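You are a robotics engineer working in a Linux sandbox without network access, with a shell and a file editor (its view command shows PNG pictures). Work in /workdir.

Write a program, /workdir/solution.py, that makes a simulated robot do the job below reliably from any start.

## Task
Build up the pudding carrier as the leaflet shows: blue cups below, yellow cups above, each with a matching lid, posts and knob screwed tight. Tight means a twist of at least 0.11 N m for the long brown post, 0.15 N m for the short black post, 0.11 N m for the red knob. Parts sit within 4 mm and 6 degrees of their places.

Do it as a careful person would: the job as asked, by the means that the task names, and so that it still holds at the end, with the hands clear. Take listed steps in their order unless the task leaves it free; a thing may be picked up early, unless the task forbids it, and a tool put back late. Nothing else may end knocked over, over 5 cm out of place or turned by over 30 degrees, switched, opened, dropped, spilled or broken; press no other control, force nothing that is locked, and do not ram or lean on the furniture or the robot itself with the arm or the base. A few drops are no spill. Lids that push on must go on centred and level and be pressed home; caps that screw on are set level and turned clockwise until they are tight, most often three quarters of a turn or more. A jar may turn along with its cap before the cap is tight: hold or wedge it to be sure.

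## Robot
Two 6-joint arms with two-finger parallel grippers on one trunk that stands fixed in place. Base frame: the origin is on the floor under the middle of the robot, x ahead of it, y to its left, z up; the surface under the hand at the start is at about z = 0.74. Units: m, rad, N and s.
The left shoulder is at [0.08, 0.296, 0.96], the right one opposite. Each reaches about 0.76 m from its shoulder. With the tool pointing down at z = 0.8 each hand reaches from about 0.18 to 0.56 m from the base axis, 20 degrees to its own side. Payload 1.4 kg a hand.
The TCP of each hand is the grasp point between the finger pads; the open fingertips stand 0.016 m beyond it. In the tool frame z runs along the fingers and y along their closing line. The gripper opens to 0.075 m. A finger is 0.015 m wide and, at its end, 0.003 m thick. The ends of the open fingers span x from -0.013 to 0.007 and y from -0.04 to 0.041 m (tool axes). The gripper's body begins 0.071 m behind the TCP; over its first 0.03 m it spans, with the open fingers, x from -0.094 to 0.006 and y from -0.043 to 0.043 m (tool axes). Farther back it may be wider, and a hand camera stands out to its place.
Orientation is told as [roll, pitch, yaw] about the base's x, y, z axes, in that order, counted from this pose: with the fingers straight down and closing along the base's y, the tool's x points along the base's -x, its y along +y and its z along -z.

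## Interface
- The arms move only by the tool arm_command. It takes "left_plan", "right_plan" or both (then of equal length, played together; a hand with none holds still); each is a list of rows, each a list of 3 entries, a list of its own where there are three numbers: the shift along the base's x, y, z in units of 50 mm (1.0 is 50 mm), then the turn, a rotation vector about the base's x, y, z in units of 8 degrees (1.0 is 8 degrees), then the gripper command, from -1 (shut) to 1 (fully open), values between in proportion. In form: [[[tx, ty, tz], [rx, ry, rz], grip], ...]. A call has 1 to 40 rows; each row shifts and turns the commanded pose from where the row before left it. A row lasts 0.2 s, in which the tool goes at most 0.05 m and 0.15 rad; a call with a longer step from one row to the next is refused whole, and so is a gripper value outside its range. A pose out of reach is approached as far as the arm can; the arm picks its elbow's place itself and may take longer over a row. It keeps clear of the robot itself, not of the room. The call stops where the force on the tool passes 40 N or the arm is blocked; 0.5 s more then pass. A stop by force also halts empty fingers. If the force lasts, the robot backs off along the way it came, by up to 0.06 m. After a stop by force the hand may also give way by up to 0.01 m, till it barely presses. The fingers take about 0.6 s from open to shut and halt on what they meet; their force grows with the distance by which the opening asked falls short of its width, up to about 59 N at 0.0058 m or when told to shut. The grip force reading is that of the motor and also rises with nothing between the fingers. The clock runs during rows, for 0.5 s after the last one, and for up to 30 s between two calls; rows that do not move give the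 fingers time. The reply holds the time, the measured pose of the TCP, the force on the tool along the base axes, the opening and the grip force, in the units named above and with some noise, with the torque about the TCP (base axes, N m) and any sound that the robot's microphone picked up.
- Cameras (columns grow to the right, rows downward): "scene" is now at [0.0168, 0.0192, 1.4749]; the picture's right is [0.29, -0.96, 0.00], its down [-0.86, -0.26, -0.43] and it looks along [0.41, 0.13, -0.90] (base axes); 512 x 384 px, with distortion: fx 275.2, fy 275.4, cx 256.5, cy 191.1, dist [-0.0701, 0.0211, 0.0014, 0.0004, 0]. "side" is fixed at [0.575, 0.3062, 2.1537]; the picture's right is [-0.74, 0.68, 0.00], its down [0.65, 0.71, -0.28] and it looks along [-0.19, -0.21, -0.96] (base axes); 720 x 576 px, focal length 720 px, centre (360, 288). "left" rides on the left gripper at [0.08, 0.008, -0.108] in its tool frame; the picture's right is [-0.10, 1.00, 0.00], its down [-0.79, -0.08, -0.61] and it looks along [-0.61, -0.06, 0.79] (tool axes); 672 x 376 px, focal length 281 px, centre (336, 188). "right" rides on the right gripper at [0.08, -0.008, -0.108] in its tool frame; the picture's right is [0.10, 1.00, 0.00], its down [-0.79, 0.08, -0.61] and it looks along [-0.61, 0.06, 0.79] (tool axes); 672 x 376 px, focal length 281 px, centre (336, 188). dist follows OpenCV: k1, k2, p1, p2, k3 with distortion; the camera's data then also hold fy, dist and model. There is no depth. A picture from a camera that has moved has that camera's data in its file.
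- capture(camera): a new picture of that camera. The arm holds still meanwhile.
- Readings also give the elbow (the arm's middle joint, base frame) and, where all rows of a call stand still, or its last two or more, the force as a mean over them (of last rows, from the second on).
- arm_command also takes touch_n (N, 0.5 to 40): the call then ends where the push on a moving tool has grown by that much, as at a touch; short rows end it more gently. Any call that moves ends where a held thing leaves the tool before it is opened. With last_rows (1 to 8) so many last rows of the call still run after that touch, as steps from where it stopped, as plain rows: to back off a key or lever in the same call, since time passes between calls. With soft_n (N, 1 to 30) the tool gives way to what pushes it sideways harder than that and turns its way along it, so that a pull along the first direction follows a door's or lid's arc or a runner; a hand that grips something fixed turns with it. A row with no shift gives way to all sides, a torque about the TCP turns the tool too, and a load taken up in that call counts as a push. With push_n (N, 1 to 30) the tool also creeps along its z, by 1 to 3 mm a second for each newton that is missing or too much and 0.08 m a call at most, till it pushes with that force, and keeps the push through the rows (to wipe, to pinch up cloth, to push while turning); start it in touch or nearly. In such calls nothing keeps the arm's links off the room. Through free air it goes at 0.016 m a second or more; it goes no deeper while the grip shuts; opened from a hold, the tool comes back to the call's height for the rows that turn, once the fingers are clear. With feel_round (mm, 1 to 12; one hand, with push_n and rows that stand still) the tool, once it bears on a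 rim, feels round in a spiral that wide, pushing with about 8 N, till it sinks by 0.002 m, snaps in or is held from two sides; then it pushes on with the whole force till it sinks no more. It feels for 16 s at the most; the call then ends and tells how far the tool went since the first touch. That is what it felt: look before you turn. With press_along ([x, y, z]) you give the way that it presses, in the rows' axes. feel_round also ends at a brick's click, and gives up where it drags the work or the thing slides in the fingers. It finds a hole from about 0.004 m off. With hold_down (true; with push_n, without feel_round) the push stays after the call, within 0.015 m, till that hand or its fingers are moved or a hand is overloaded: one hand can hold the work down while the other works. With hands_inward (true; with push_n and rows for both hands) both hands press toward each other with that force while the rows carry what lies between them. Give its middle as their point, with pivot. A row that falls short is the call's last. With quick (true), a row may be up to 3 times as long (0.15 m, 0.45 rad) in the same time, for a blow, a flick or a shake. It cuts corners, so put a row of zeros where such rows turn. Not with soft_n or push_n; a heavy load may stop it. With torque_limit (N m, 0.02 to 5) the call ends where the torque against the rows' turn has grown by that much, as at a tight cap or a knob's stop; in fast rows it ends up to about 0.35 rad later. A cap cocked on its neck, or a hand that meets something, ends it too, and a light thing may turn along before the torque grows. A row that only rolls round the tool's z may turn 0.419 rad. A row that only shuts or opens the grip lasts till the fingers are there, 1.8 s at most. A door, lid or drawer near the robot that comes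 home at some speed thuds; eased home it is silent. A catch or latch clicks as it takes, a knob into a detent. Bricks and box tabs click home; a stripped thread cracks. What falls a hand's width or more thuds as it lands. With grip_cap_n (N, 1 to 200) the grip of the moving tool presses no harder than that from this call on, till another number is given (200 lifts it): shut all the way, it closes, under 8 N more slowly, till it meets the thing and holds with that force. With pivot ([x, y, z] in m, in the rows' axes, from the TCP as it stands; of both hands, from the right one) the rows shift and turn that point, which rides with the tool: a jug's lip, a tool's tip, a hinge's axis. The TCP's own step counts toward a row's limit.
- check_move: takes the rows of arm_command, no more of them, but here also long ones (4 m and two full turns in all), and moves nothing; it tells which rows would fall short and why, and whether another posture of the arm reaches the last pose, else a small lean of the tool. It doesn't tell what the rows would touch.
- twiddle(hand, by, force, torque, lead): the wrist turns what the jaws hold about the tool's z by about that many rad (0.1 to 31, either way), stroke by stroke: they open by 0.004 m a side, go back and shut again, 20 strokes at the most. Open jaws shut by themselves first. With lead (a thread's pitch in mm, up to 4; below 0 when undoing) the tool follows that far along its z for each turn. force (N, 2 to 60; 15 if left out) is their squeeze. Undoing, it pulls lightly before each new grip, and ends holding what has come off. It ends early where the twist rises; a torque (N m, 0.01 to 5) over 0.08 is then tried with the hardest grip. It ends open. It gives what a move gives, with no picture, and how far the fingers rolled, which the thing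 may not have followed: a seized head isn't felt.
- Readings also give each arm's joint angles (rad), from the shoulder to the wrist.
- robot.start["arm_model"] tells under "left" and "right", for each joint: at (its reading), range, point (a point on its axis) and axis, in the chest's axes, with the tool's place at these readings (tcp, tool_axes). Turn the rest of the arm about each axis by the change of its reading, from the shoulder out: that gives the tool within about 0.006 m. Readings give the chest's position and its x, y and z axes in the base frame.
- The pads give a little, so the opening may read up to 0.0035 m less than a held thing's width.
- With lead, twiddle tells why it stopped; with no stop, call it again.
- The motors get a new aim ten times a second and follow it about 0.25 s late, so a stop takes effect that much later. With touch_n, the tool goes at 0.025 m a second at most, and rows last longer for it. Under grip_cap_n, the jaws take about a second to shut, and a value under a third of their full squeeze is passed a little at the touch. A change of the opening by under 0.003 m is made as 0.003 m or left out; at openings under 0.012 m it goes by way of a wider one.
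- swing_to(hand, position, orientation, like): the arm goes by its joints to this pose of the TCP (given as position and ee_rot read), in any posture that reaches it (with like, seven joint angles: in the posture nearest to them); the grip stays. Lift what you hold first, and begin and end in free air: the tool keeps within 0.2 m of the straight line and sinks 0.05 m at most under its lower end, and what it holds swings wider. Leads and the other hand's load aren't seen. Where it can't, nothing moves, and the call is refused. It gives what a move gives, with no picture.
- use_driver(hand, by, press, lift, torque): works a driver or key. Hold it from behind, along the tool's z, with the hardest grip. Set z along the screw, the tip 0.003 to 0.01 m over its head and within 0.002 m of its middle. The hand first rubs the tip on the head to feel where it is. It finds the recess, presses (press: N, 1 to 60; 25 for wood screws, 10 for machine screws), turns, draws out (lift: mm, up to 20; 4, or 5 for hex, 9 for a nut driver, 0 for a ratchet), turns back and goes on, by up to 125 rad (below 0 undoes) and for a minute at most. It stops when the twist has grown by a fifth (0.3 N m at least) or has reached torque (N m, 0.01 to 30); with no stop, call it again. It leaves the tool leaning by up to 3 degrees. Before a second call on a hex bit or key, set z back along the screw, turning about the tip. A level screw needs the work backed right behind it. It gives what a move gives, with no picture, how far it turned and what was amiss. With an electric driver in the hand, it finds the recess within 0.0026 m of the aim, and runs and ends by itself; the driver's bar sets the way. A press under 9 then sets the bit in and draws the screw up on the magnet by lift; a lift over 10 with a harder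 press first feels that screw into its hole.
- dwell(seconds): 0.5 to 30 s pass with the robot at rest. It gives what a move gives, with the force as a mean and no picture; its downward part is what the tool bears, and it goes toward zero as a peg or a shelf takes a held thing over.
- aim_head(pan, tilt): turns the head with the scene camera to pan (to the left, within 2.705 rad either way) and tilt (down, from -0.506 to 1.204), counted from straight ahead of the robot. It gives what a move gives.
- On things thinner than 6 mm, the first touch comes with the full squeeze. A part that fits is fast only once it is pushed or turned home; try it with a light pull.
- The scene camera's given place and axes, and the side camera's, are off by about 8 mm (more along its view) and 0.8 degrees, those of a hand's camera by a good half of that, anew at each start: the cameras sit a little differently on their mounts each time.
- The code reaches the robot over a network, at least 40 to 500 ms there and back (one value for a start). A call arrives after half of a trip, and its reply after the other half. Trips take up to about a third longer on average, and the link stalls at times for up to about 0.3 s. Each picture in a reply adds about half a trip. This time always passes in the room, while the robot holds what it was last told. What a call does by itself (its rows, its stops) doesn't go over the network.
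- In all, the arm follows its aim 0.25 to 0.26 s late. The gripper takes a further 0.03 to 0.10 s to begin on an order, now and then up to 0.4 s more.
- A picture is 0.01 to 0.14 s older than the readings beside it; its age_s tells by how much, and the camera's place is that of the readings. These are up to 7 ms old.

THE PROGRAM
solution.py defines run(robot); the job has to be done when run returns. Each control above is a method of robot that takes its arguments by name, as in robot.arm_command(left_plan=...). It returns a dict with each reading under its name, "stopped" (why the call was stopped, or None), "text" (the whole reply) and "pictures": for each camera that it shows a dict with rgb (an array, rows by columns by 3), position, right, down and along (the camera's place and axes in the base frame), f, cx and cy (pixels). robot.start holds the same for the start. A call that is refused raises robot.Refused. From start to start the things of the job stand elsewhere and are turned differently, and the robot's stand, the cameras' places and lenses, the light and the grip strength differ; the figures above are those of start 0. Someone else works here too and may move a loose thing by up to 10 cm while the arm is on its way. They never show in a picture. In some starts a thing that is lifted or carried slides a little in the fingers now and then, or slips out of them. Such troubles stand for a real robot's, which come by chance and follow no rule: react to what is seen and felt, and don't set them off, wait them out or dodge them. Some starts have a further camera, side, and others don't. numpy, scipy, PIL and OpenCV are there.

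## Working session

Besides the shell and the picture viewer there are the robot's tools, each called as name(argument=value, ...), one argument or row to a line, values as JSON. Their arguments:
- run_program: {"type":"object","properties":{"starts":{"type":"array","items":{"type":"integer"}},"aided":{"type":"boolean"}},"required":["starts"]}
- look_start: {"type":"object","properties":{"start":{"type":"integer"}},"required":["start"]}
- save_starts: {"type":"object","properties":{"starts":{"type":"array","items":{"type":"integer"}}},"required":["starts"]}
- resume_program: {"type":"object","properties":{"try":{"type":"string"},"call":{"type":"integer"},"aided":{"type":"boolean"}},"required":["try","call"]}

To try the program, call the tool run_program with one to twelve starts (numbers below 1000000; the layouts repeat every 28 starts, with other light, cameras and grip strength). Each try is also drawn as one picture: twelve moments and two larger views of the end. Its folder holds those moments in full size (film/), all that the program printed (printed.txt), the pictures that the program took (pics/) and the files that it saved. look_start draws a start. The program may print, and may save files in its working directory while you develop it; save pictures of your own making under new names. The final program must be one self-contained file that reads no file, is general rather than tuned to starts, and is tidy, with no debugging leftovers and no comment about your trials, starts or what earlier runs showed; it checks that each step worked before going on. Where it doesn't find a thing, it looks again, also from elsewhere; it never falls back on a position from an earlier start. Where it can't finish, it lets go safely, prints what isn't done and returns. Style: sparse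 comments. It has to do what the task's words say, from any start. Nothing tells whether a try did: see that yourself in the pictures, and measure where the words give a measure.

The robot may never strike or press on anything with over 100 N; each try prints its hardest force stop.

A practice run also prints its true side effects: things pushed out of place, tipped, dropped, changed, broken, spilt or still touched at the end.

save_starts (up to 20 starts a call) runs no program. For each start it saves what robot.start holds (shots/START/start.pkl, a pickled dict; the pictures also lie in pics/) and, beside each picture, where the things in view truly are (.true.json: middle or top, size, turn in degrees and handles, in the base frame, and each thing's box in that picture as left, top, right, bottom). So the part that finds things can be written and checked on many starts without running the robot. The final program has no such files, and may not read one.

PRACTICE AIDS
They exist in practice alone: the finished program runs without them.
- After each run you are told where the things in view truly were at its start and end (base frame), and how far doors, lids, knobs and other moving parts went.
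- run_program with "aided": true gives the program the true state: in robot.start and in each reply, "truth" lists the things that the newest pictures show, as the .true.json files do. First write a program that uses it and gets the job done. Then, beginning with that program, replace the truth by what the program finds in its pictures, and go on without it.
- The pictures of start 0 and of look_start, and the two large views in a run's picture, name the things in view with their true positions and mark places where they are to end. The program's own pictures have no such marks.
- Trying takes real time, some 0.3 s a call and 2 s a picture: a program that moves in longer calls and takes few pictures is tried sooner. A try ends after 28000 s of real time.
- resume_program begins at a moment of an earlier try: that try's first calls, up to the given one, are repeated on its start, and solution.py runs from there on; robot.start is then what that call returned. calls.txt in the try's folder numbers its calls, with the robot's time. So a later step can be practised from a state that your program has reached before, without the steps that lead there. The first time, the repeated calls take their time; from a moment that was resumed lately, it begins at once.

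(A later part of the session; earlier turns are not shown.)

```bash
cd /workdir && cat src/job.py
```

```text
from screw import *

PATIENCE = 14
SNUGLY, ALLOWED = (0.003, 4 * DEGREE, 2.5 * DEGREE), (0.004, 6 * DEGREE, 6 * DEGREE)


class Place:
    """A place in the carrier, on the thing in the place under it. rim: the height of a rim round it;
    tip: that of a stud through it; rest: that at which its part lands on the stud; twist: how it is tightened, if at all."""

    def __init__(self, name, under=None, at=(0, 0, 0), rim=0.0, tip=0.0, rest=0.001, twist=None):
        self.name, self.under, self.at, self.rim, self.tip, self.rest, self.twist = name, under, at, rim, tip, rest, twist
        self.thing, self.tight, self.amiss, self.tries = None, False, False, 0

    def site(self):
        return (self.under.thing.pose if self.under.thing else self.under.site()) @ pose(None, self.at)

    @property
    def done(self):
        return self.thing is not None and (self.tight or not self.twist)

    def errors(self):
        """How far its thing is off sideways and in height, how it leans and, if that matters, how it is turned."""
        D, fold = inv(self.site()) @ self.thing.pose, 2 * np.pi / (self.thing.kind.folds or np.inf)
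        turn = (np.arctan2(D[1, 0], D[0, 0]) + fold / 2) % fold - fold / 2 if fold else 0.0
        return np.array([np.hypot(*D[:2, 3]), D[2, 3], tilt_of(D), turn])

    def holds(self, distance, lean, turn):
        return (np.abs(self.errors()) < (distance, distance - 0.0005 if self.done else 0.008, lean, turn)).all()


def leaflet(base):
    """The places in the order of the leaflet, those of a kind together."""
    def level(colour, plate, height):
        cups = [Place(colour + " cup", plate, (*centre / 1000, height), rim=0.0065) for centre in RING_CENTRES]
        return cups + [Place(colour + " lid", cup, (0, 0, 0.036), rim=0.006) for cup in cups]

    tier = Place("tier", base, (0, 0, 0.085), tip=0.032)
    return [Place("long post", base, (0, 0, 0.013), tip=0.012, rest=0.004, twist=Twist(0.11, 0.25, 60, push=8)), *level("blue", base, 0.013),
            tier, *level("yellow", tier, 0.003),
            Place("short post", base, (0, 0, 0.105), tip=0.012, rest=0.004, twist=Twist(0.15, 0.2, 60)),
            Place("knob", base, (0, 0, 0.169), tip=0.012, rest=0.006, twist=Twist(0.11, 0.175, 32))]


class Job(Fitter):
    def __init__(self, robot):
        super().__init__(robot)
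        self.ground = Place("base")
        self.places, self.reachable = leaflet(self.ground), {}
        self.inspected = True

    def next_place(self):
        """Of the places of a kind, the far ones are filled first."""
        empty = [p for p in self.places if not p.done]
        return max((p for p in empty if p.name == empty[0].name), key=lambda p: p.site()[0, 3], default=None)

    def spare_parts(self):
        return self.loose(*(p.name for p in self.places if not p.thing))

    def from_post(self, thing):
        return np.hypot(*(thing.middle - self.base.middle)[:2])

    def outlook(self, thing):
        """The last place that a thing may go to, and the things as they will stand by then."""
        empty = [p for p in self.places if not p.thing]
        last = max(i for i, p in enumerate(empty) if p.name == thing.kind.name)
        return empty[last].site(), self.world.things + [Thing(KINDS[p.name], p.site(), None) for p in empty[:last]]

    def gets_cut_off(self, thing):
        """Whether the growing carrier would make a thing harder to get at than it is now."""
        goal, later = self.outlook(thing)
        known = np.linalg.norm(thing.middle - self.reachable.get(thing, 0)) < 0.01
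        if known or self.from_post(thing) > 0.25 or len(later) == len(self.world.things):
            return False
        with self.planner.imagining(later, -0.002):
            then = self.planner.route(thing, goal).cost
        if then > REGRASP_COST + 1 and self.planner.route(thing, goal, later).cost + 1 < then:
            return True
        if np.isfinite(then):
            self.reachable[thing] = thing.middle
        return False

    def look_ahead(self, place):
        """Puts aside what lies on the carrier and what the carrier would put out of reach."""
        for thing in sorted(self.spare_parts(), key=lambda t: -t.middle[2]):
            if thing in self.world.things:
                if self.from_post(thing) < BASE.radius and thing.kind.name != place.name or self.gets_cut_off(thing):
                    say("stage", thing.kind.name, thing.middle)  #dev
                    self.move_aside(thing)

    def move_aside(self, thing):
        thing, leg = self.take(thing, lambda t: self.route(t, *self.outlook(t)))
        self.set_down(self.drives[leg.hand], thing, lambda: leg.end)
        self.look(leg.hand)

    def route(self, thing, goal, later=None):
        leg = self.planner.route(thing, goal, later)
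        if not leg:
            self.make_room(thing, goal)
            raise Setback(f"the {thing.kind.name} can't be gripped where it lies")
        return leg

    def make_room(self, thing, goal):
        """For a thing that no grip reaches: looks again, moves what is in the way, or else makes do with less room."""
        hand = self.nearer_hand(thing.middle)
        if self.planner.clearance(hand, self.world.arms[hand].q[None], MAX_OPENING)[0] < 0.005:
            self.withdraw(self.drives[hand])
        self.look_anew(hand, thing)
        if thing not in self.world.things or self.planner.route(thing, goal):
            return
        for other in sorted(self.spare_parts(), key=lambda t: np.linalg.norm(t.middle - thing.middle)):
            if other is not thing and cdist([other.middle], [thing.middle, goal[:3, 3]]).min() < other.shape.radius + 0.13:
                with self.planner.imagining([t for t in self.world.things if t is not other]):
                    in_the_way = self.planner.route(thing, goal)
                if in_the_way and self.planner.route(other, *self.outlook(other)):
                    self.move_aside(other)
                    return
        self.planner.slack = min(self.planner.slack + 0.002, 0.006)

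    def choose(self, place):
        """The loose part that is best brought to a place."""
        self.search(lambda: self.loose(place.name))
        things = sorted(self.loose(place.name), key=lambda t: (self.from_post(t) > BASE.radius, self.planner.taking_cost(t)))
        if not things:
            raise Setback(f"no {place.name} is to be seen", 4)
        return next((t for t in things if len(things) > 1 and self.planner.route(t, place.site())), things[0])

    def bring(self, place):
        """Gets a part into a hand, held so that it can be left at its place."""
        for _ in range(5):
            goal = place.site()
            thing, leg = self.take(self.choose(place), lambda t: self.route(t, goal))
            if leg.end is goal:
                return self.drives[leg.hand], thing
            self.set_down(self.drives[leg.hand], thing, lambda: leg.end)
            self.look(leg.hand)
        raise Setback(f"the {place.name} can't be got into the right grip")

    def fill(self, place):
        drive, thing = self.bring(place)
        if place.tip:
            self.slide_on(drive, thing, place.site, place.tip, place.rest, place.under.thing)
        else:
            self.set_down(drive, thing, place.site, place.rim, place.under.thing)
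            self.jostled(0.0005, 0.005, 0.05)
            if not place.under.thing.kind.folds:
                self.world.loosen(place.under.thing, [0.0007, 0.0007, 0], 0)
        place.thing, place.tries, self.planner.slack = thing, place.tries + 1, 0.0
        self.look(drive.hand)
        say("  set", place.name, self.seen(thing), getattr(thing.fit, "score", 0), place.errors() * (1000, 1000, 57.3, 57.3), (thing.pose - place.site())[:3, 3] * 1000)  #dev
        if not self.sits(place, SNUGLY if place.tries < 3 else ALLOWED, [drive.hand] * 2):
            self.vacate(place)
            raise Setback(f"the {place.name} doesn't sit in its place")

    def sits(self, place, limits, hands):
        """Whether a part is seen to sit in its place, in the last picture or in a new one from each of some hands."""
        thing = place.thing
        for hand in [None, *hands]:
            if hand:
                self.park(other_than(hand))
                self.look_anew(hand, thing)
                say("  again", place.name, self.seen(thing), getattr(thing.fit, "score", 0), place.errors() * (1000, 1000, 57.3, 57.3))  #dev
            if self.seen(thing) and place.holds(*limits):
                self.seat(place)
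                return True
        return False

    def seat(self, place):
        """What sits in its place is level, and a stud centres it."""
        sideways, height = 0.0004 if place.tip else 1, 0.0005 if place.done else 1
        self.world.pin(place.thing, place.under.thing, pose(None, place.at), [sideways, sideways, height, 0.006, 0.006, 9])
        place.thing.settled, place.amiss = True, False

    def vacate(self, place):
        """A part that is out of its place counts as loose again, and so does what is on it."""
        for above in self.places:
            if above.under is place and above.thing:
                self.vacate(above)
        thing, place.thing, place.tight = place.thing, None, False
        self.world.hand_over(thing, None)
        if thing.seen_at < self.world.clock - 2:
            self.missed_at = thing.middle
            self.world.forget(thing)

    def covered(self, place):
        """Whether a part is screwed tight or shut in by later ones."""
        return place.tight or any(p.thing for p in self.places[self.places.index(place) + 1:] if place.tip or p.name == "tier")

    def missed(self, place, times):
        """Whether a part that should show has failed to in more than so many pictures."""
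        return place.thing is not None and place.thing.misses > times and not self.covered(place)

    def inspect(self):
        """Looks the carrier over from both sides, and more closely at whatever seems amiss."""
        filled = [p for p in self.places if p.thing]
        top = np.r_[self.base.middle[:2], max((p.thing.middle[2] for p in filled if p.rim), default=BOARD)]
        for hand, side in SIDE.items():
            self.park(other_than(hand))
            self.view_from(hand, top, [0.2, 0.24], lambda sight: 4 * (1 - sight @ unit((0.5, -0.7 * side, -0.8))), self.world.things)
        say("inspect", [(p.name, p.thing.misses, self.world.clock - p.thing.seen_at, (p.errors() * (1000, 1000, 57.3, 57.3)).round(1).tolist()) for p in filled])  #dev
        for place in filled:
            thing = place.thing
            if thing and (self.missed(place, 1) or not place.holds(*ALLOWED)):
                hand, thing.misses, thing.settled = self.nearer_hand(thing.middle - self.base.middle), 0, bool(place.tip)
                if self.sits(place, ALLOWED, [hand, other_than(hand), hand]) or not self.missed(place, 1) and place.holds(*ALLOWED):
                    thing.settled = True
                elif self.covered(place):
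                    place.amiss = True
                else:
                    self.vacate(place)
                thing.misses = 0

    def recover(self):
        """Empties the hands and gets them clear."""
        for hand, drive in self.drives.items():
            thing = self.planner.held_by(hand)
            if thing:
                drive.send([], 3, touching=True, expect=[""])
                self.look(hand)
                if self.seen(thing) or drive.arm.width > thing.held_width - 0.004:
                    drive.follow(self.planner.lifting(hand, LIFT), speed=GENTLE, touching=True)
                    self.put_aside(drive, thing)
                    continue
                self.missed_at = thing.middle
                self.world.forget(thing)
            if drive.grip == -1:
                drive.open(opening_for(drive.arm.width))
            if self.planner.clearance(hand, drive.arm.q[None], drive.arm.width)[0] < 0.012:
                self.withdraw(drive)

    def step(self):
        """Does the next thing that there is to do; tells whether there was one."""
        if self.ground.thing is None:
            self.survey()
            self.ground.thing = self.base
            return True
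        place = self.next_place()
        if not self.inspected or any(self.missed(p, 5) for p in self.places):
            self.inspected = True
            self.inspect()
        elif place is None:
            return False
        elif place.thing is None:
            if self.missed_at is not None:
                self.search(lambda: not self.world.wanted())
            self.look_ahead(place)
            self.fill(place)
            self.inspected = not (place.rim and self.next_place() and self.next_place().tip)
        else:
            self.screw(place.thing, place.site, place.twist)
            place.tight = True
            self.seat(place)
            self.inspected = self.next_place() is not None
        return True

    def build(self):
        """Goes on step by step, till all is done or too many steps in a row have brought nothing new."""
        troubled, record, patience = False, 0, PATIENCE
        while patience > 0:
            progress = sum(p.done + (p.thing is not None) for p in self.places)
            record, patience = (progress, PATIENCE) if progress > record else (record, patience - 1)
            try:
                if troubled:
                    near = any(np.linalg.norm((arm.tool[:3, 3] - self.world.home)[:2]) < 0.16 for arm in self.world.arms.values())
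                    self.inspected &= not (near and any(p.thing and p.rim for p in self.places))
                    self.recover()
                troubled = False
                if not self.step():
                    break
                self.robot.checkpoint(self)  #dev
            except Exception as setback:
                print("Setback:", setback)
                say("SETBACK", setback if isinstance(setback, Setback) else __import__("traceback").format_exc())  #dev
                troubled, patience = True, patience + 1 - getattr(setback, "weight", 1)

    def finish(self):
        """Leaves the hands empty and clear, and tells what isn't done."""
        for action in (self.recover, *(lambda hand=hand: self.park(hand) for hand in SIDE)):
                action()
        undone = [f"the {p.name} is " + ("not tight" if p.thing and not p.done else "not in its place")
                  for p in self.places if not p.done or p.amiss]
        print("Not done: " + "; ".join(undone) if undone else "The pudding carrier is built.")


def run(robot):
    job = Job(robot)
    job.build()
    job.finish()
```

```bash
cd /workdir && cat src/handle.py src/screw.py
```

```text
from look import *


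def gap_between(A, B):
    """How far apart two poses of a round thing are, and by what angle their axes differ."""
    return np.linalg.norm(A[:3, 3] - B[:3, 3]), np.arccos(np.clip(A[:3, 2] @ B[:3, 2], -1, 1))


class Handler(Scout):
    """Takes things up and sets them down."""

    def refind(self, thing, camera):
        """Looks at a thing again; it may turn out to lie elsewhere."""
        middle = thing.middle
        self.look(camera)
        if thing in self.world.things:
            return thing
        near = [t for t in self.loose(thing.kind.name) if np.linalg.norm(t.middle - middle) < 0.13]
        if not near:
            self.missed_at = middle
            raise Setback(f"the {thing.kind.name} has gone from its place")
        return min(near, key=lambda t: np.linalg.norm(t.middle - middle))

    def take(self, thing, plan):
        """Takes a thing up by the leg that plan(thing) gives; returns the thing and the leg."""
        for _ in range(5):
            leg, planned = plan(thing), thing.pose
            say("take", thing.kind.name, leg.hand, thing.middle, "cost", leg.cost, "tilt", tilt_of(thing.pose) / DEGREE, "tool", leg and 180 - tilt_of(thing.pose @ leg.hold) / DEGREE, leg and leg.end[:3, 3])  #dev
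            drive = self.drives[leg.hand]
            self.park(other_than(leg.hand))
            self.travel(leg.hand, drive.arm.joints(backed(thing.pose @ leg.hold, STAND_OFF))[0], leg.opening)
            for distance in (0.022, 0):
                seen = self.refind(thing, leg.hand)
                shift, lean = gap_between(seen.pose, planned)
                gap = self.planner.clearance(leg.hand, drive.arm.joints(seen.pose @ leg.hold)[0][None], leg.opening, [seen])[0]
                if seen is not thing or shift > 0.012 or lean > 0.25 or gap < -0.0025:
                    thing = seen
                    if not distance:
                        self.withdraw(drive)
                    break
                drive.go(backed(thing.pose @ leg.hold, distance))
            else:
                self.grasp(drive, thing, leg)
                return thing, leg
        raise Setback(f"the {thing.kind.name} doesn't stay where it is")

    def grasp(self, drive, thing, leg):
        world, arm = self.world, drive.arm
        drive.home_in(thing.pose @ leg.hold, within=(0.002, 0.002, 0.0015), tries=3)
        width = drive.close(thing.kind.force)
        say("  closed", width * 1000, "left", drive.left * 1000)  #dev
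        if not -0.005 < width - leg.width < 0.003:
            drive.open(leg.opening)
            world.loosen(thing, 0.005, 0.15)
            thing.sightings = int(bool(thing.kind.folds))
            self.withdraw(drive)
            self.look(leg.hand)
            raise Setback(f"the grip missed the {thing.kind.name}")
        thing.taken_from, thing.held_width, drive.load = thing.pose, width, thing.kind.weight
        world.hand_over(thing, arm)
        self.centre_in_hand(thing, leg.hold)
        drive.follow(self.planner.lifting(leg.hand, LIFT), speed=GENTLE)
        self.check_hold(drive, thing)

    def centre_in_hand(self, thing, hold):
        """The shutting fingers shift a thing to their middle and square it to their pads."""
        band = np.array([0, 0, apply(hold, (0, 0, 0.006))[2]])
        point, axis = apply(thing.T, band), thing.T[:3, 2]
        R = exp_rot(np.cross(axis, unit(axis * (1, 0, 1)))) @ thing.T[:3, :3]
        thing.T = pose(R, point * (1, 0, 1) - R @ band)
        lever = adjoint(pose(None, band))
        self.world.P[thing.slot, thing.slot] += lever @ spread_of(0.0012, [0.04, 0.04, 0.04 * bool(thing.kind.folds)]) @ lever.T

    def check_hold(self, drive, thing):
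        """Measures how a thing sits in the hand, and that it still does. The other hand looks too if it stands by."""
        self.look(drive.hand)
        if not self.seen(thing) and drive.arm.width < thing.held_width - 0.004:
            raise Setback(f"the {thing.kind.name} has slipped from the fingers")
        if not self.parked(other_than(drive.hand)):
            say("  own", self.seen(thing), between(np.eye(4), thing.T) * 1000, np.sqrt(np.diag(self.world.spread(thing, drive.arm))) * 1000)  #dev
            self.look(other_than(drive.hand), [t for t in self.world.things if not t.loose])
        say("  in hand", self.seen(thing), getattr(thing.fit, "score", 0), between(np.eye(4), thing.T) * 1000, np.sqrt(np.diag(self.world.spread(thing, drive.arm))) * 1000)  #dev

    def withdraw(self, drive):
        """Draws an empty hand back or up, or another way if that leaves it more room."""
        tool = drive.arm.tool
        ways = unit(box(*[(0, -1, 1)] * 3) + 0.7 * (UP - tool[:3, 2]))
        paths = [drive.straight(backed(tool, 0.045)), self.planner.lifting(drive.hand, 0.045)]
        paths += [drive.straight(shifted(tool, 0.045 * way)) for way in ways]
        rooms = [-1 if path is None else np.minimum(self.planner.clearance(drive.hand, path, drive.arm.width), 0.003).mean() - 0.0007 * (k > 1)
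                 for k, path in enumerate(paths)]
        drive.follow(paths[np.argmax(rooms)], speed=GENTLE, expect=["reach"])

    def let_go(self, drive, thing, parent=None):
        drive.open(opening_for(drive.arm.width))
        self.world.hand_over(thing, parent)
        self.withdraw(drive)
        self.world.loosen(thing, 0.002, [0.05, 0.05, 0.03 * bool(thing.kind.folds)])

    def stand_by(self, drive, thing, q):
        """Posts the other hand where it will see a held thing from the side once the holding arm is at the readings q."""
        hand = other_than(drive.hand)
        with drive.arm.posed(q):
            point, across = apply(thing.pose, (0, 0, 0.012)), drive.arm.tool[:3, 1]
            own = unit(point - drive.arm.camera.pose[:3, 3])
            posts = self.planner.viewpoints(hand, point, [0.22, 0.26, 0.3, 0.34],
                                            lambda sight: 2 * (sight @ across) ** 2 + 3 * (sight @ own) ** 2)
        self.go_to_any(hand, [q for q in posts[:20] if self.planner.clearance(hand, q[None], MAX_OPENING)[0] > 0.015])

    def hover(self, drive, thing, site, height, watched=False):
        """Brings a held thing over the pose site(); gives a function for the tool's pose with the thing some height over it."""
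        for slack in (0, 0.002, 0.004)[:3 if np.hypot(*(site()[:3, 3] - self.world.home)[:2]) > BASE.radius else 2]:
            with self.planner.imagining(None, slack):
                goal = self.planner.leaving(drive.hand, thing, site(), height)
            if goal is not None:
                break
        else:
            raise Setback(f"the {thing.kind.name} can't be set down as it is held")
        turn = inv(site()) @ goal

        def tool(height):
            return shifted(site() @ turn, height * UP) @ inv(thing.T)

        q = drive.arm.joints(tool(height))[0]
        if watched:
            self.stand_by(drive, thing, q)
        self.travel(drive.hand, q)
        self.check_hold(drive, thing)
        return tool

    def set_down(self, drive, thing, site, rim=0.0, parent=None):
        """Lowers a held thing to the pose site(), past a rim of some height, and lets go."""
        tool = self.hover(drive, thing, site, rim + 0.022)
        for attempt in range(3):
            drive.go(tool(rim + 0.006))
            if attempt == 1:
                self.stand_by(drive, thing, drive.arm.q)
            self.check_hold(drive, thing)
            if rim:
                drive.home_in(tool(rim + 0.004), thing.T[:3, 3], (0.0012, 0.0012, 0.003), 5)
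                say("  over", drive.left * 1000)  #dev
            drive.go(tool(-0.002), SLOW, touching=True)
            if (thing.pose - site())[2, 3] > 0.002:
                drive.go(tool(-0.005), SLOW, touching=True)
            say("  down", (thing.pose - site())[:3, 3] * 1000)  #dev
            if (thing.pose - site())[2, 3] < (0.003 if rim and attempt < 2 else 0.008):
                self.let_go(drive, thing, parent)
                return
        raise Setback(f"the {thing.kind.name} doesn't go down into its place")

    def put_aside(self, drive, thing):
        """Gets a held thing out of the hand, on to a free spot or back to where it was."""
        goals = sorted(self.planner.resting_poses(thing, thing.kind.releases), key=tilt_of) + [thing.taken_from]
        for slack, T in itertools.product((0, 0.004), goals):
            with self.planner.imagining(None, slack):
                if self.planner.leaving(drive.hand, thing, T, 0.022) is not None:
                    self.set_down(drive, thing, lambda: T)
                    self.look(drive.hand)
                    return
        raise Setback(f"there is nowhere to put the {thing.kind.name}")
from handle import *

TURNING, TIGHTENING, SNUG = (0.03, 0.11), (0.008, 0.025), 0.07


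class Twist:
    """The torque that a part needs and the one aimed at, the grip for it, and a push that keeps the base from turning.
    Each part gets less than the one under it, which would else turn on and take the tier along."""

    def __init__(self, needed, aimed, grip, push=0.0):
        self.needed, self.aimed, self.grip, self.push = needed, aimed, grip, push


class Fitter(Handler):
    """Slides parts over studs and screws them tight."""

    @property
    def base(self):
        return self.world.of("base")[0]

    def jostled(self, shift, turn, tip=0.005):
        """The base isn't fixed, and the tier tips on its stud: whatever touches the carrier may move them."""
        self.world.loosen(self.base, [shift, shift, 0], [0, 0, turn])
        for tier in self.world.of("tier"):
            if tier.placed:
                self.world.loosen(tier, [0.0002, 0.0002, 0.0005], [tip, tip, turn])

    def slide_on(self, drive, thing, site, tip, rest, parent):
        """Lowers a held thing over a stud whose tip is that high over the pose site(), to the height rest, and lets go."""
        tool = self.hover(drive, thing, site, tip + 0.018, watched=True)
        for attempt in range(6):
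            drive.go(tool(tip + 0.006))
            self.check_hold(drive, thing)
            drive.home_in(tool(tip + 0.004), thing.T[:3, 3], (0.0009, 0.0009, 0.0025), 6)
            say("  over", drive.left * 1000, np.sqrt(np.diag(self.world.spread(thing, parent))) * 1000, "turn", between(site(), thing.pose)[3:] / DEGREE)  #dev
            for height in sorted({max(tip - 0.012, rest - 0.004), rest - 0.004}, reverse=True):
                drive.go(tool(height), SLOW, touching=True)
                say("  slid", (thing.pose - site())[:3, 3] * 1000, "turn", between(site(), thing.pose)[3:] / DEGREE)  #dev
                if (thing.pose - site())[2, 3] > max(height, rest) + 0.005:
                    break
            self.jostled(0.001, 0.005)
            self.world.loosen(thing, 0.001, [0.02, 0.02, 0.05 * bool(thing.kind.folds)])
            self.check_hold(drive, thing)
            turn = offset(drive.arm.tool, tool(0))[5] * bool(thing.kind.folds)
            say("  on stud", self.height_on_stud(thing, site(), parent) * 1000, (thing.pose - site())[:3, 3] * 1000, turn / DEGREE, np.sqrt(np.diag(self.world.spread(thing, parent))) * 1000)  #dev
            strict = attempt < 3
            if self.height_on_stud(thing, site(), parent) < rest + (0.0022 if strict else 0.0035) and abs(turn) < (2 if strict else 4) * DEGREE:
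                self.let_go(drive, thing, parent)
                return
        raise Setback(f"the {thing.kind.name} doesn't go over its stud")

    def height_on_stud(self, thing, site, parent):
        """How high a thing is over its place, given that it is centred on it."""
        d, S = -(inv(thing.pose) @ site)[:3, 3], self.world.spread(thing, parent)
        return d[2] - S[2, :2] @ np.linalg.solve(S[:2, :2] + np.eye(2) * 0.0007 ** 2, d[:2])

    def screw(self, thing, site, twist):
        """Turns a thing down its stud to the pose site(), till it stands the twist without giving."""
        strokes, torque = Strokes(self, thing), twist.aimed
        for attempt in range(12):
            if strokes.run_down(twist.push / 2) < 0.7 and attempt:
                torque = max(0.92 * torque, twist.needed + 0.03)
            if strokes.tighten(twist, torque):
                if strokes.turned > 12 or (thing.pose - site())[2, 3] < 0.002:
                    self.withdraw(strokes.drive)
                    return
                strokes.undo(twist.grip)
        raise Setback(f"the {thing.kind.name} doesn't come tight")


class Strokes:
    """One hand's strokes round an upright part on the carrier; angles count clockwise."""

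    def __init__(self, fitter, thing):
        (low, high, self.width), self.fitter, self.thing = thing.kind.bands[0], fitter, thing
        way = fitter.planner.strokes(thing, (low + high) / 2, self.width)
        if not way:
            raise Setback(f"there is no room to turn the {thing.kind.name}")
        hand, first, self.span = way
        say("screw", thing.kind.name, hand, self.span / DEGREE, 180 - tilt_of(first) / DEGREE)  #dev
        self.first, self.drive, self.opening = shifted(first, -thing.pose[:3, 3]), fitter.drives[hand], self.width + 0.014
        self.turned = 0.0
        fitter.park(other_than(hand))
        fitter.travel(hand, self.drive.arm.joints(backed(self.tools(0), SHORT_STAND_OFF))[0], self.opening)
        fitter.look(hand)
        self.drive.go(self.tools(0))

    def tools(self, angles):
        return shifted(swung(self.first, (0, 0, 0), -np.asarray(angles)), self.thing.pose[:3, 3])

    @property
    def angle(self):
        return self.span / 2 - log_rot(self.drive.arm.tool[:3, :3] @ self.tools(self.span / 2)[:3, :3].T)[2]

    def swing(self, end, speed, **options):
        return self.drive.follow(self.drive.arm.joints(self.tools(np.linspace(self.angle, end, 30)))[0], speed=speed, **options)

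    def look(self):
        self.fitter.look(self.drive.hand, [t for t in self.fitter.world.things if t.in_carrier])

    def make(self, start, angle, speed, force, limit, push=0.0):
        """One stroke; gives how far it went and whether the torque passed the limit."""
        fitter, drive = self.fitter, self.drive
        if abs(self.angle - start) > 0.04:
            self.swing(start, BRISK)
        self.look()
        drive.home_in(self.tools(start), within=(0.0015, 0.0015, 0.002), tries=3)
        if abs(drive.close(force) - self.width) > 0.005:
            raise Setback(f"the grip missed the {self.thing.kind.name}")
        if push:
            drive.press(push)
        stopped = self.swing(start + angle, speed, torque_limit=limit, touching=True, expect=[""])
        reached = self.angle - start
        reply = drive.reply  #dev
        self.turned += reached
        drive.open(self.opening)
        fitter.jostled(0.001, 0.012)
        fitter.world.loosen(self.thing, [0.0002, 0.0002, 0.0004], [0.003, 0.003, 0])
        self.look()
        fitter.robot.stroke(fitter, self, limit, reached, stopped, reply)  #dev
        return reached, bool(stopped) and "torque" in stopped

    def run_down(self, push):
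        """Strokes with a grip so light that it slips before the base turns, till two in a row meet resistance; gives their sum."""
        before, snug = self.turned, False
        for _ in range(20):
            reached, resisted = self.make(0, self.span, TURNING, 0.5 / self.width, SNUG, push)
            if snug and resisted and reached < 0.5:
                break
            snug = resisted
        return self.turned - before

    def tighten(self, twist, torque):
        """Slow strokes with a firm grip, till two in a row reach the torque almost at once; tells whether all reached it."""
        gains = []
        for aside in (0, -0.3, 0.3, 0, -0.3):
            reached, resisted = self.make(max(self.span / 2 - 0.2 + aside, 0), 0.4, TIGHTENING, twist.grip, torque, twist.push)
            gains.append(reached)
            if not resisted or len(gains) > 2 and max(gains[-2:]) < 3.5 * DEGREE:
                break
        return resisted

    def undo(self, force):
        """Turns a part that binds high on its thread back off it."""
        for _ in range(int(self.turned / self.span) + 2):
            self.make(self.span, -self.span, TURNING, force, 0.5)
```

```bash
cd /workdir && cat src/plan.py
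```

```text
from move import *
from scipy.sparse.csgraph import dijkstra

TURNS = np.arange(24) * 15 * DEGREE
SLANTS = np.arange(-150, 161, 10) * DEGREE
# Where the middle of the held band lies on the pad (tool x, z), and what such a shallow grip costs.
PAD_SPOTS = np.array([(-2, 0, 1), (-1, 0, 6), (0.5, 0, 10), (3.5, 0, 11), (1.5, 0, 12.5)]) / 1000
PAD_COSTS = np.array([0, 0.15, 0.5, 0.8, 0.9])
PLAY, STAND_OFF, SHORT_STAND_OFF, LIFT = 0.009, 0.055, 0.04, 0.035
COLUMN_RADIUS = 0.056
REGRASP_COST, AWKWARD_COST, FLOP_COST, NEARNESS_COST = 4.0, 2.5, 3.0, 50
PAPER_CELL, PAPER_CORNER = 0.005, np.array([0.0, -0.8])


def shortage(value, least, plenty):
    """A cost that is 0 from plenty on, 1 at least and endless below."""
    return np.where(value < least, np.inf, np.clip((plenty - value) / (plenty - least), 0, 1) ** 2)


def opening_for(width, play=PLAY):
    return np.minimum(width + 2 * play, MAX_OPENING)


def hand_centres(T, width):
    return apply(T, HAND_BALLS[:, :3] + HAND_BALLS[:, 4:] * np.reshape(width, np.shape(width) + (1, 1)) / 2 * [0, 1, 0])


def finger_room(shape, holds, width, opening):
    """The least gap between a thing and the hand that comes up to it and nearly shuts on it."""
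    stages = (holds, width + 0.006), (holds, opening), (backed(holds, 0.012), opening)
    return np.min([(shape.distance(hand_centres(T, w)) - HAND_BALLS[:, 3]).min(1) for T, w in stages], 0)


class Grips:
    """Ways to hold a kind of thing: tool poses in its frame, by class and by turn about its axis."""

    def __init__(self, poses, widths, openings, costs):
        self.poses, self.widths, self.openings, self.costs = map(np.array, (poses, widths, openings, costs))

    @classmethod
    def usual(cls, kind):
        low, high, width = kind.bands[0]
        rows = []
        for slant in SLANTS:
            found = 0
            for spot, cost in zip(PAD_SPOTS, PAD_COSTS):
                T = tool_pose((0, 0, (low + high) / 2), TURNS, slant) @ pose(None, -spot)
                fits = finger_room(kind.shape, T, width, opening_for(width)) > 0.001
                if fits.any() and found < 3:
                    found += fits.all()
                    rows.append((T, width, opening_for(width), np.where(fits, cost + 0.5 * (slant < -0.05), np.inf)))
        return cls(*zip(*rows))


class Leg:
    """One carry: a hand takes a thing by the tool pose hold in the thing's frame and leaves it in the pose end."""

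    def __init__(self, cost, hand=None, grips=None, index=None, end=None):
        self.cost, self.hand, self.end = cost, hand, end
        if np.isfinite(cost):
            self.hold, self.width, self.opening = grips.poses[index], grips.widths[index[0]], grips.openings[index[0]]

    def __lt__(self, other):
        return self.cost < other.cost

    def __bool__(self):
        return bool(np.isfinite(self.cost))

    @classmethod
    def best(cls, kind, grips, taking, leaving, end=None, rest=0.0):
        """The cheapest leg, from each hand's costs of taking and of leaving; it may be left turned as its symmetry allows."""
        legs, turns = [], kind.folds or len(TURNS)
        for hand, cost in taking.items():
            cost = cost + np.tile(leaving[hand].reshape(len(cost), turns, -1).min(1), turns)
            legs.append(cls(cost.min() + rest, hand, grips, np.unravel_index(cost.argmin(), cost.shape), end))
        return min(legs)


class Planner:
    def __init__(self, world):
        self.world, self.paper, self.imagined, self.slack = world, np.ones((2, 2)), None, 0.0
        self.grips = {name: Grips.usual(kind) for name, kind in KINDS.items() if len(kind.bands)}
        self.skins = {name: kind.shape.skin(0.007 if kind.folds else 0.005) for name, kind in KINDS.items()}
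        self.parked = {hand: ik(hand, tool_pose((0.26, 0.36 * side, 1.01)))[0] for hand, side in SIDE.items()}

    def map_paper(self, view):
        """Maps the leaflets that stand behind the board, from a picture taken from above."""
        x, y = np.mgrid[0:1.2:PAPER_CELL, PAPER_CORNER[1]:0.8:PAPER_CELL]
        X = apply(inv(view.camera.pose), np.stack([x, y, TABLE + 0 * x], -1))
        white, uv = view.planes[WHITE] * self.world.unexplained(view, WHITE), view.lens.pixels(X)
        paper = (sample(white, uv) > 0.5) & view.lens.inside(uv) & (x > self.world.board[1, 0] + 0.015)
        paper = cv2.morphologyEx(cv2.morphologyEx(paper.astype(np.uint8), cv2.MORPH_OPEN, np.ones((3, 3))), cv2.MORPH_CLOSE, np.ones((15, 15)))
        self.paper = cv2.distanceTransform(1 - paper, cv2.DIST_L2, 5) * PAPER_CELL

    def balls(self, hand, q, width):
        arm = self.world.arms[hand]
        T, (links, radii) = arm.tools(q), link_balls(hand, q + arm.error)
        return np.concatenate([hand_centres(T, width), apply(arm.placement, links)], -2), np.r_[HAND_BALLS[:, 3], radii], T

    @property
    def obstacles(self):
        return [t for t in self.imagined or self.world.things if not t.held]

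    @contextlib.contextmanager
    def imagining(self, things, slack=0.0):
        """Plans for other things than stand there now, with all gaps taken as wider by slack."""
        before = self.imagined, self.slack
        self.imagined, self.slack = things or self.imagined, self.slack + slack
        try:
            yield
        finally:
            self.imagined, self.slack = before

    def held_by(self, hand):
        return next((t for t in self.world.things if t.parent is self.world.arms[hand]), None)

    def room_distance(self, X, skip=()):
        """The distance from points to the furniture and to the things that aren't in a hand."""
        cell = np.clip((X[..., :2] - PAPER_CORNER) / PAPER_CELL, 0, np.array(self.paper.shape) - 1).astype(int)
        d = np.minimum.reduce([X[..., 2] - TABLE, box_distance(X, *self.world.board), self.world.home[1] + 0.6 - X[..., 1],
                               self.paper[cell[..., 0], cell[..., 1]] - 0.012 + np.maximum(X[..., 2] - 1.1, 0)])
        for thing in self.obstacles:
            if thing not in skip:
                near = ((X - thing.middle) ** 2).sum(-1) < (thing.shape.reach + 0.07) ** 2
                d[near] = np.minimum(d[near], thing.shape.distance(apply(inv(thing.pose), X[near])))
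        return d

    def clearance(self, hand, q, width, skip=(), loaded=False, alone=False):
        """The least gap round an arm at readings q (n, 6); alone takes the other arm as parked."""
        X, radii, T = self.balls(hand, q, width)
        held = self.held_by(hand) if loaded else None
        if held:
            skin = apply(held.T, self.skins[held.kind.name])
            X, radii = np.concatenate([X, apply(T, skin)], 1), np.r_[radii, np.zeros(len(skin))]
        gap = np.minimum(self.room_distance(X, skip), box_distance(X, *self.world.stand) - 0.001) - radii
        other = other_than(hand)
        arm = self.world.arms[other]
        Y, sizes, _ = self.balls(other, self.parked[other] if alone else arm.q, arm.width)
        Y, sizes = Y[sizes > 0.004], sizes[sizes > 0.004] + 0.04
        if self.held_by(other) and not alone:
            skin = apply(self.held_by(other).pose, self.skins[self.held_by(other).kind.name][::3])
            Y, sizes = np.r_[Y, skin], np.r_[sizes, np.full(len(skin), 0.005)]
        near = box_distance(X, Y.min(0), Y.max(0)) < 0.18
        if near.any():
            gap[near] = np.minimum(gap[near], (cdist(X[near], Y) - sizes).min(1) - np.broadcast_to(radii, near.shape)[near])
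        return np.minimum(gap.min(1) + self.slack, self.own_gap(hand, q, width) - 0.004 + self.slack / 2)

    @staticmethod
    def own_gap(hand, q, width):
        """The least gap from a hand to its own arm and to the stand, as the robot reckons it from its readings."""
        points, _, T = chain(hand, q)
        X = hand_centres(T, width)
        root, shoulder, elbow = (points[:, None, k] for k in range(3))
        along = np.clip(((X - shoulder) * (elbow - shoulder)).sum(-1, keepdims=True) / UPPER_ARM ** 2, 0, 1)
        upper_arm = np.linalg.norm(X - shoulder - along * (elbow - shoulder), axis=-1) - LINK_RADII[0]
        column = box_distance(X, root - 0.1 * UP, root + 0.06 * UP) - COLUMN_RADIUS
        return (np.minimum.reduce([box_distance(X, *STAND), upper_arm, column]) - HAND_BALLS[:, 3]).min(1)

    def ease(self, hand, T):
        """Readings for tool poses and the cost of their nearness to the arm's limits."""
        q, room = self.world.arms[hand].joints(T)
        return q, 1.5 * shortage(room, 0.03, 0.25) + 2 * shortage(bend_of(q), 0.2, 0.7)

    def raised(self, hand, q, height, slope=0.0):
        """Readings that have the hand that much higher, drawn in toward the shoulder as far as it has to be."""
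        arm = self.world.arms[hand]
        return drawn_in(arm.joints(shifted(arm.tools(q), (slope * height, 0, height)))[0], np.minimum(bend_of(q) + 2 * height, 0.5))

    def slope(self, thing, T):
        """How far ahead a thing at the pose T has to go for each step up, to get out from under the stand."""
        X = apply(T, self.skins[thing.kind.name])
        return 1.2 * max(self.world.stand[1, 0] + 0.014 - X[:, 0].min(), 0) / LIFT * (np.abs(X[:, 1]).min() < STAND[1, 1] + 0.01)

    def lifting(self, hand, height):
        """The path that takes a hand straight up, as nearly as it can."""
        held = self.held_by(hand)
        slope = self.slope(held, held.pose) if held else 0.0
        return within_limits([self.raised(hand, self.world.arms[hand].q, z, slope) for z in np.linspace(0, height, 8)], 0.02)

    def grip_costs(self, hand, thing, T, grips):
        """The cost of each class and turn of grip on a thing at the pose T, for taking it or leaving it there."""
        tools = T @ grips.poses
        (q, ease), (near, _), (far, far_ease) = (self.ease(hand, backed(tools, d)) for d in (0, 0.02, STAND_OFF))
        above = self.raised(hand, q, LIFT, self.slope(thing, T))
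        cost = ease + 0.3 * far_ease + 0.5 * shortage(room_of(above), 0.03, 0.25) + 0.6 * (1 + tools[..., 2, 2]) + grips.costs / 2
        shut, wide = (np.broadcast_to(w[:, None], cost.shape) for w in (grips.widths, grips.openings))
        for at, widths, least, plenty in ((q, wide, 0.0012, 0.006), (q, shut, 0.0012, 0.005), (near, wide, 0.003, 0.012),
                                          (far, wide, 0.006, 0.02), (above, shut, 0.003, 0.015)):
            ok = np.isfinite(cost)
            if ok.any():
                cost[ok] += shortage(self.clearance(hand, at[ok], widths[ok], [thing], alone=True), least, plenty)
        return cost

    def awkward_grip(self, hand, thing, band):
        """Searches freely for a grip on a thing that none of the usual ones reaches; gives its cost and the grip."""
        arm, (low, high, width) = self.world.arms[hand], band
        lower, upper = np.array([(low, -np.pi, -np.pi, -0.15, -0.006, 0, 0.004, -1), (high, np.pi, np.pi, 0.15, 0.004, 0.0125, PLAY, 1)])
        random, cyclic = np.random.default_rng(self.world.clock), upper == np.pi
        X, best = random.uniform(lower, upper, (30000, 8)), (np.inf, None)
        for scale in (0.1, 0.06, 0.04, 0.025, 0.015, 0):
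            height, turn, slant, skew, x, z, play, bias = X.T
            x, opening = np.maximum(x, 0.9 * z - 0.0115), opening_for(width, play)
            holds = tool_pose(np.outer(height, UP), turn, slant) @ pose(rot(2, skew)) @ pose(None, -np.c_[x, bias * (play - 0.004), z])
            q, room = arm.joints(thing.pose @ holds)
            far, far_room = arm.joints(backed(thing.pose @ holds, STAND_OFF))
            lack = np.maximum(0.05 - np.minimum(room, far_room), 0) + np.maximum(0.2 - bend_of(q), 0) / 10
            lack += np.maximum(arm.tools(q)[:, 2, 2] + 0.35, 0)
            lack += np.maximum(np.abs(np.arccos(np.cos(slant))[:, None] - thing.kind.releases).min(1) - 50 * DEGREE, 0)
            keep = np.argsort(lack)[:1000]
            X, holds, q, far, opening, lack = (a[keep] for a in (X, holds, q, far, opening, lack))
            gaps = [self.clearance(hand, at, w, [thing], alone=True) - least for at, w, least in (
                (q, opening, 0), (far, opening, 0.005), (self.raised(hand, q, LIFT, self.slope(thing, thing.pose)), opening, 0.003))]
            gap = np.min([*gaps, finger_room(thing.shape, holds, width, opening) - 0.001], 0)
            cost = (100 * lack + 600 * np.maximum(0.002 - gap, 0) + 100 * np.maximum(0.005 - gaps[0], 0) + 3 * np.maximum(0.45 - bend_of(q), 0)
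                    + 20 * X[:, 3] ** 2 + (X[:, 5] / 0.012) ** 2 + 120 * (PLAY - X[:, 6]) + 0.3 * X[:, 7] ** 2)
            order = np.argsort(cost)[:30]
            k = order[0]
            if lack[k] < 0.003 and gap[k] > -0.002 and cost[k] < best[0]:
                best = cost[k], Grips([pose(rot(2, TURNS)) @ holds[k]], [width], [opening[k]], [0 * TURNS])
            self.why = np.r_[X[k, :4] * (1000, 57.3, 57.3, 57.3), X[k, 4:7] * 1000, X[k, 7]], cost[k], lack[k], bend_of(q[k]), np.array([g[k] for g in gaps] + [gap[k]]) * 1000, 180 - tilt_of(thing.pose @ holds[k]) / DEGREE  #dev
            X = np.repeat(X[order], 25, 0)
            X = X + scale * (upper - lower) * np.where(cyclic, 0.25, 2) * random.normal(size=X.shape)
            X = np.where(cyclic, X, np.clip(X, lower, upper))
        return best

    def spots(self, thing):
        """Free places on the board to put a thing down for a new grip."""
        low, high = self.world.board
        X = np.mgrid[max(low[0] + 0.04, 0.27):high[0] - 0.04:0.01, low[1] + 0.05:high[1] - 0.05:0.01].reshape(2, -1).T
        others = [t for t in self.obstacles if t is not thing]
        free = np.min([cdist(X, apply(t.pose, self.skins[t.kind.name][::5])[:, :2]).min(1) for t in others], 0)
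        value, out = np.minimum(free, 0.085) - 0.12 * np.maximum(X[:, 0] - 0.4, 0), []
        for y in (0.22, 0, -0.22):
            best = (value - 0.12 * np.abs(X[:, 1] - y)).argmax()
            if free[best] > thing.shape.radius + 0.012 and not any(np.linalg.norm(X[best] - p) < 0.05 for p in out):
                out.append(X[best])
        return out

    def resting_poses(self, thing, leans):
        shape, out = thing.shape, []
        for spot, lean in itertools.product(self.spots(thing), leans):
            for yaw in np.arange(8 if lean else 1) * np.pi / 4:
                R = rot(2, yaw) @ rot(1, lean)
                T = pose(R, np.r_[spot - (R @ shape.middle)[:2], BOARD - shape.lowest(lean)])
                if self.room_distance(apply(T, self.skins[thing.kind.name]) + 0.008 * UP, [thing]).min() > 0.007:
                    out.append(T)
        return out

    def tables(self, thing, T, grips=None, hands=SIDE):
        return {hand: self.grip_costs(hand, thing, T, grips or self.grips[thing.kind.name]) for hand in hands}

    def taking_cost(self, thing):
        return min(cost.min() for cost in self.tables(thing, thing.pose).values())

    def route(self, thing, goal, later=None):
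        """The first leg of the cheapest way to bring a thing to its goal, by new grips if need be.
        With later, the things as they will stand when its turn comes, it is only put aside till then."""
        kind, grips, taking = thing.kind, self.grips[thing.kind.name], self.tables(thing, thing.pose)
        with self.imagining(later):
            arriving = self.tables(thing, goal)
            best = Leg(np.inf) if later else Leg.best(kind, grips, taking, arriving, goal)
            stops = self.resting_poses(thing, kind.leans) if best.cost > REGRASP_COST + 2 else []
            tables = [self.tables(thing, T) for T in stops]
        if not stops:
            return best
        tolls = np.array([REGRASP_COST + (tilt_of(T) > 0.1) for T in stops])
        hops = np.array([[Leg.best(kind, grips, a, b).cost for b in tables] for a in tables])
        rest = tolls + [Leg.best(kind, grips, a, arriving).cost for a in tables]
        for _ in range(2):
            rest = np.minimum(rest, tolls + (hops + rest).min(1))
        if tilt_of(thing.pose) > 0.3:
            for T in self.resting_poses(thing, kind.releases[len(kind.leans):]):
                nearest = np.argmin([np.linalg.norm((T - stop)[:2, 3]) for stop in stops])
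                stops, tables, rest = stops + [T], tables + [self.tables(thing, T)], np.append(rest, rest[nearest] + FLOP_COST)
        best = min(best, *(Leg.best(kind, grips, taking, *way) for way in zip(tables, stops, rest)))
        if min(cost.min() for cost in taking.values()) > AWKWARD_COST + 1 or not best:
            for hand, band in itertools.product(SIDE, kind.bands):
                cost, odd = self.awkward_grip(hand, thing, band)
                if odd:
                    taking = {hand: np.where(TURNS == 0, cost + AWKWARD_COST, np.inf)[None]}
                    best = min(best, *(Leg.best(kind, odd, taking, self.tables(thing, T, odd, [hand]), T, more) for T, more in zip(stops, rest)))
        return best

    def leaving(self, hand, thing, goal, hover):
        """The best turn of a held thing's goal pose, for setting it down from hover above and drawing back."""
        arm = self.world.arms[hand]
        count = thing.kind.folds or 72
        goals = goal @ pose(rot(2, np.arange(count) * 2 * np.pi / count))
        tools = goals @ inv(thing.T)
        cost = np.zeros(count)
        wide = opening_for(arm.width)
        for T, width, least, plenty in ((tools, wide, 0.0005, 0.008), (tools, arm.width, 0.0005, 0.008),
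                                        (shifted(tools, hover * UP), arm.width, 0.003, 0.015), (backed(tools, 0.04), wide, 0.003, 0.015)):
            q, ease = self.ease(hand, T)
            cost += ease / 2 + shortage(self.clearance(hand, q, width, [thing], alone=True), least, plenty)
        cost += 0.3 * np.abs(q[:, 4:]).sum(1)
        return goals[cost.argmin()] if np.isfinite(cost.min()) else None

    def strokes(self, thing, height, width, hands=SIDE):
        """The best way to turn an upright thing: a hand, a tool pose and how far it may swing clockwise from there."""
        angles, best = np.arange(72) * -5 * DEGREE, (0,)
        middle = apply(thing.pose, (0, 0, height))
        for hand, slant in itertools.product(hands, np.arange(0, 56, 5) * DEGREE):
            T = swung(tool_pose(middle, 0, slant) @ pose(None, -PAD_SPOTS[1]), middle, angles)
            (q, room), (far, far_room) = (self.world.arms[hand].joints(backed(T, d)) for d in (0, SHORT_STAND_OFF))
            ok = (room > 0.1) & (bend_of(q) > 0.4) & (far_room > 0.04) & (bend_of(far) > 0.25)
            if ok.any():
                ok[ok] = self.clearance(hand, q[ok], width + 0.014, [thing], alone=True) > 0.008
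            for first in np.flatnonzero(ok & ~np.roll(ok, 1)):
                span = min(np.roll(ok, -first).argmin() - 1, 30) * 5 * DEGREE
                start = first + (np.roll(ok, -first).argmin() - 1 - round(span / DEGREE / 5)) // 2
                best = max(best, (span - 1.5 * slant, hand, T[start % 72], span), key=lambda way: way[0])
        return best[1:]

    def shortfall(self, hand, q, width, ends, gaps):
        """How far readings fall short of keeping 2 cm from everything, or of gaining on the gaps at the ends of a way."""
        away = cdist(fk(hand, q)[:, :3, 3], fk(hand, ends)[:, :3, 3]) + 0.1 * cdist(q, ends, "chebyshev")
        gap = self.clearance(hand, q, width, loaded=True)
        wanted, needed = (np.minimum(most, (gaps + gain * away).min(1) - 0.002) for most, gain in ((0.02, 0.15), (0.008, 0.03)))
        return np.where(gap < needed, np.inf, np.maximum(wanted - gap, 0))

    def joined(self, hand, a, b):
        """Readings from a to b, along the tool's straight line if the arm can."""
        arm = self.world.arms[hand]
        A, B = arm.tools(a), arm.tools(b)
        count = int(np.linalg.norm((B - A)[:3, 3]) / 0.012 + np.abs(b - a).max() / 0.08) + 2
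        q, room = arm.joints(line(A, B, count))
        if room.min() > min(room[0], room[-1], 0.04) - 0.01 and np.abs(np.diff(q, axis=0)).max() < 0.2:
            return q
        return np.linspace(a, b, count)

    def waypoints(self, hand, goal):
        """Readings to go by, the start and the goal first, and the upright stack that each is in (-1 for none)."""
        arm, held = self.world.arms[hand], self.held_by(hand)
        end, (back, room) = arm.tools(goal), arm.joints(backed(arm.tool, 0.05))
        levels = end[2, 3] + 0.03 * np.arange(-10, 12)
        levels = levels[(levels > min(arm.tool[2, 3], end[2, 3]) - 0.015) & (levels < max(arm.tool[2, 3], end[2, 3]) + 0.2)]
        feet = [arm.q, goal, back if room > 0.02 else arm.q]
        stops = list(enumerate(feet))
        for stack, foot in enumerate(feet):
            stops += [(stack, within_limits(self.raised(hand, foot, z), 0.08)) for z in levels - arm.tools(foot)[2, 3] if z > 0.01]
        if held:
            middle, shoulder = apply(end @ held.T, held.shape.middle), arm.root.T[:3, 3]
            for stack, R in enumerate(rot(2, TURNS[::2]), len(feet)):
                spot = self.world.home + R[:, 0] * (BASE.radius + held.shape.radius + 0.035)
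                turn = np.arctan2(*(spot - shoulder)[1::-1]) - np.arctan2(*(middle - shoulder)[1::-1])
                T = shifted(swung(end, middle, turn), (spot - middle) * (1, 1, 0))
                column = (arm.joints(shifted(T, z * UP)) for z in levels - T[2, 3])
                stops += [(stack, q) for q, room in column if room > 0.08 and bend_of(q) > 0.3]
        spare = np.random.default_rng(self.world.clock).normal(0, 0.3, (30, 6)) + (arm.q + goal + self.parked[hand]) / 3
        stops += [(-1, q) for q in np.clip([self.parked[hand], *spare], Q_LOW + 0.3, Q_HIGH - 0.1)]
        return map(np.array, zip(*stops))

    def transit(self, hand, goal, width):
        """Paths, to be played one after the other, that bring the arm to the readings goal; or None. A load is kept low."""
        (stack, q), held = self.waypoints(hand, goal), self.held_by(hand)
        ends = q[:2], self.clearance(hand, q[:2], width, loaded=True)
        short, T = self.shortfall(hand, q, width, *ends), self.world.arms[hand].tools(q)
        X, free = T[:, :3, 3], np.logical_or.outer(stack < 0, stack < 0)
        length = cdist(X, X) + 0.1 * cdist(q, q, "chebyshev")
        if held:
            fall, lean = np.maximum(apply(T @ held.T, held.shape.hull)[..., 2].min(1) - BOARD, 0), tilt_of(T @ held.T)
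            length = length * (1 + np.add.outer(fall, fall) / 0.08) + np.abs(lean[:, None] - lean[:2]).min(1)
        length += 0.03 + 0.15 * free
        linked = free | np.equal.outer(stack, stack) | (cdist(X[:, 2:], X[:, 2:]) < 0.016)
        linked[:3, :3] = True
        cost = np.where(linked, length + NEARNESS_COST * np.maximum.outer(short, short), np.inf)
        paths, checked = {}, np.zeros(cost.shape, bool)
        while True:
            total, before = dijkstra(cost if len(paths) < 200 else np.where(checked, cost, np.inf), indices=0, return_predecessors=True)
            if np.isinf(total[1]):
                return None
            links = [(before[1], 1)]
            while links[0][0]:
                links.insert(0, (before[links[0][0]], links[0][0]))
            if all(checked[link] for link in links):
                return [paths[link] for link in links]
            for a, b in (link for link in links if not checked[link]):
                paths[a, b], checked[a, b] = self.joined(hand, q[a], q[b]), True
                cost[a, b] = length[a, b] + NEARNESS_COST * self.shortfall(hand, paths[a, b], width, *ends).max()

    def viewpoints(self, hand, point, distances, dislike=None, skip=()):
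        """Readings from which the hand's camera has a clear view of a point, best first; dislike rates the lines of sight."""
        arm = self.world.arms[hand]
        yaw, tilt, far = box(TURNS, np.arange(-50, 75, 10) * DEGREE, distances).T
        T = tool_pose((0, 0, 0), yaw, tilt)
        sight = T[:, :3, :3] @ (-np.sin(0.37), 0, np.cos(0.37))
        T = shifted(T, point - sight * far[:, None] - T[:, :3, :3] @ arm.camera.T[:3, 3])
        q, cost = self.ease(hand, T)
        cost = cost + 0.3 * np.abs(q - arm.q).sum(1) + 4 * far + (0 if dislike is None else dislike(sight))
        order = [i for i in np.argsort(cost)[:250] if np.isfinite(cost[i])]
        if not order:
            return []
        q, cost, sight, far = q[order], cost[order], sight[order], far[order]
        cost += shortage(self.clearance(hand, q, MAX_OPENING, loaded=True), 0.015, 0.035)
        rays = point - sight[:, None] * (0.02 + np.linspace(0, 1, 14) * (far[:, None] - 0.02))[..., None]
        other = other_than(hand)
        Y, sizes, _ = self.balls(other, self.world.arms[other].q, self.world.arms[other].width)
        hidden = np.minimum((cdist(rays.reshape(-1, 3), Y) - sizes).min(1).reshape(rays.shape[:2]), self.room_distance(rays, skip))
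        cost += 2 * shortage(np.minimum(hidden, box_distance(rays, *self.world.stand)).min(1), 0.001, 0.012)
        return [q[i] for i in np.argsort(cost) if np.isfinite(cost[i])]
```

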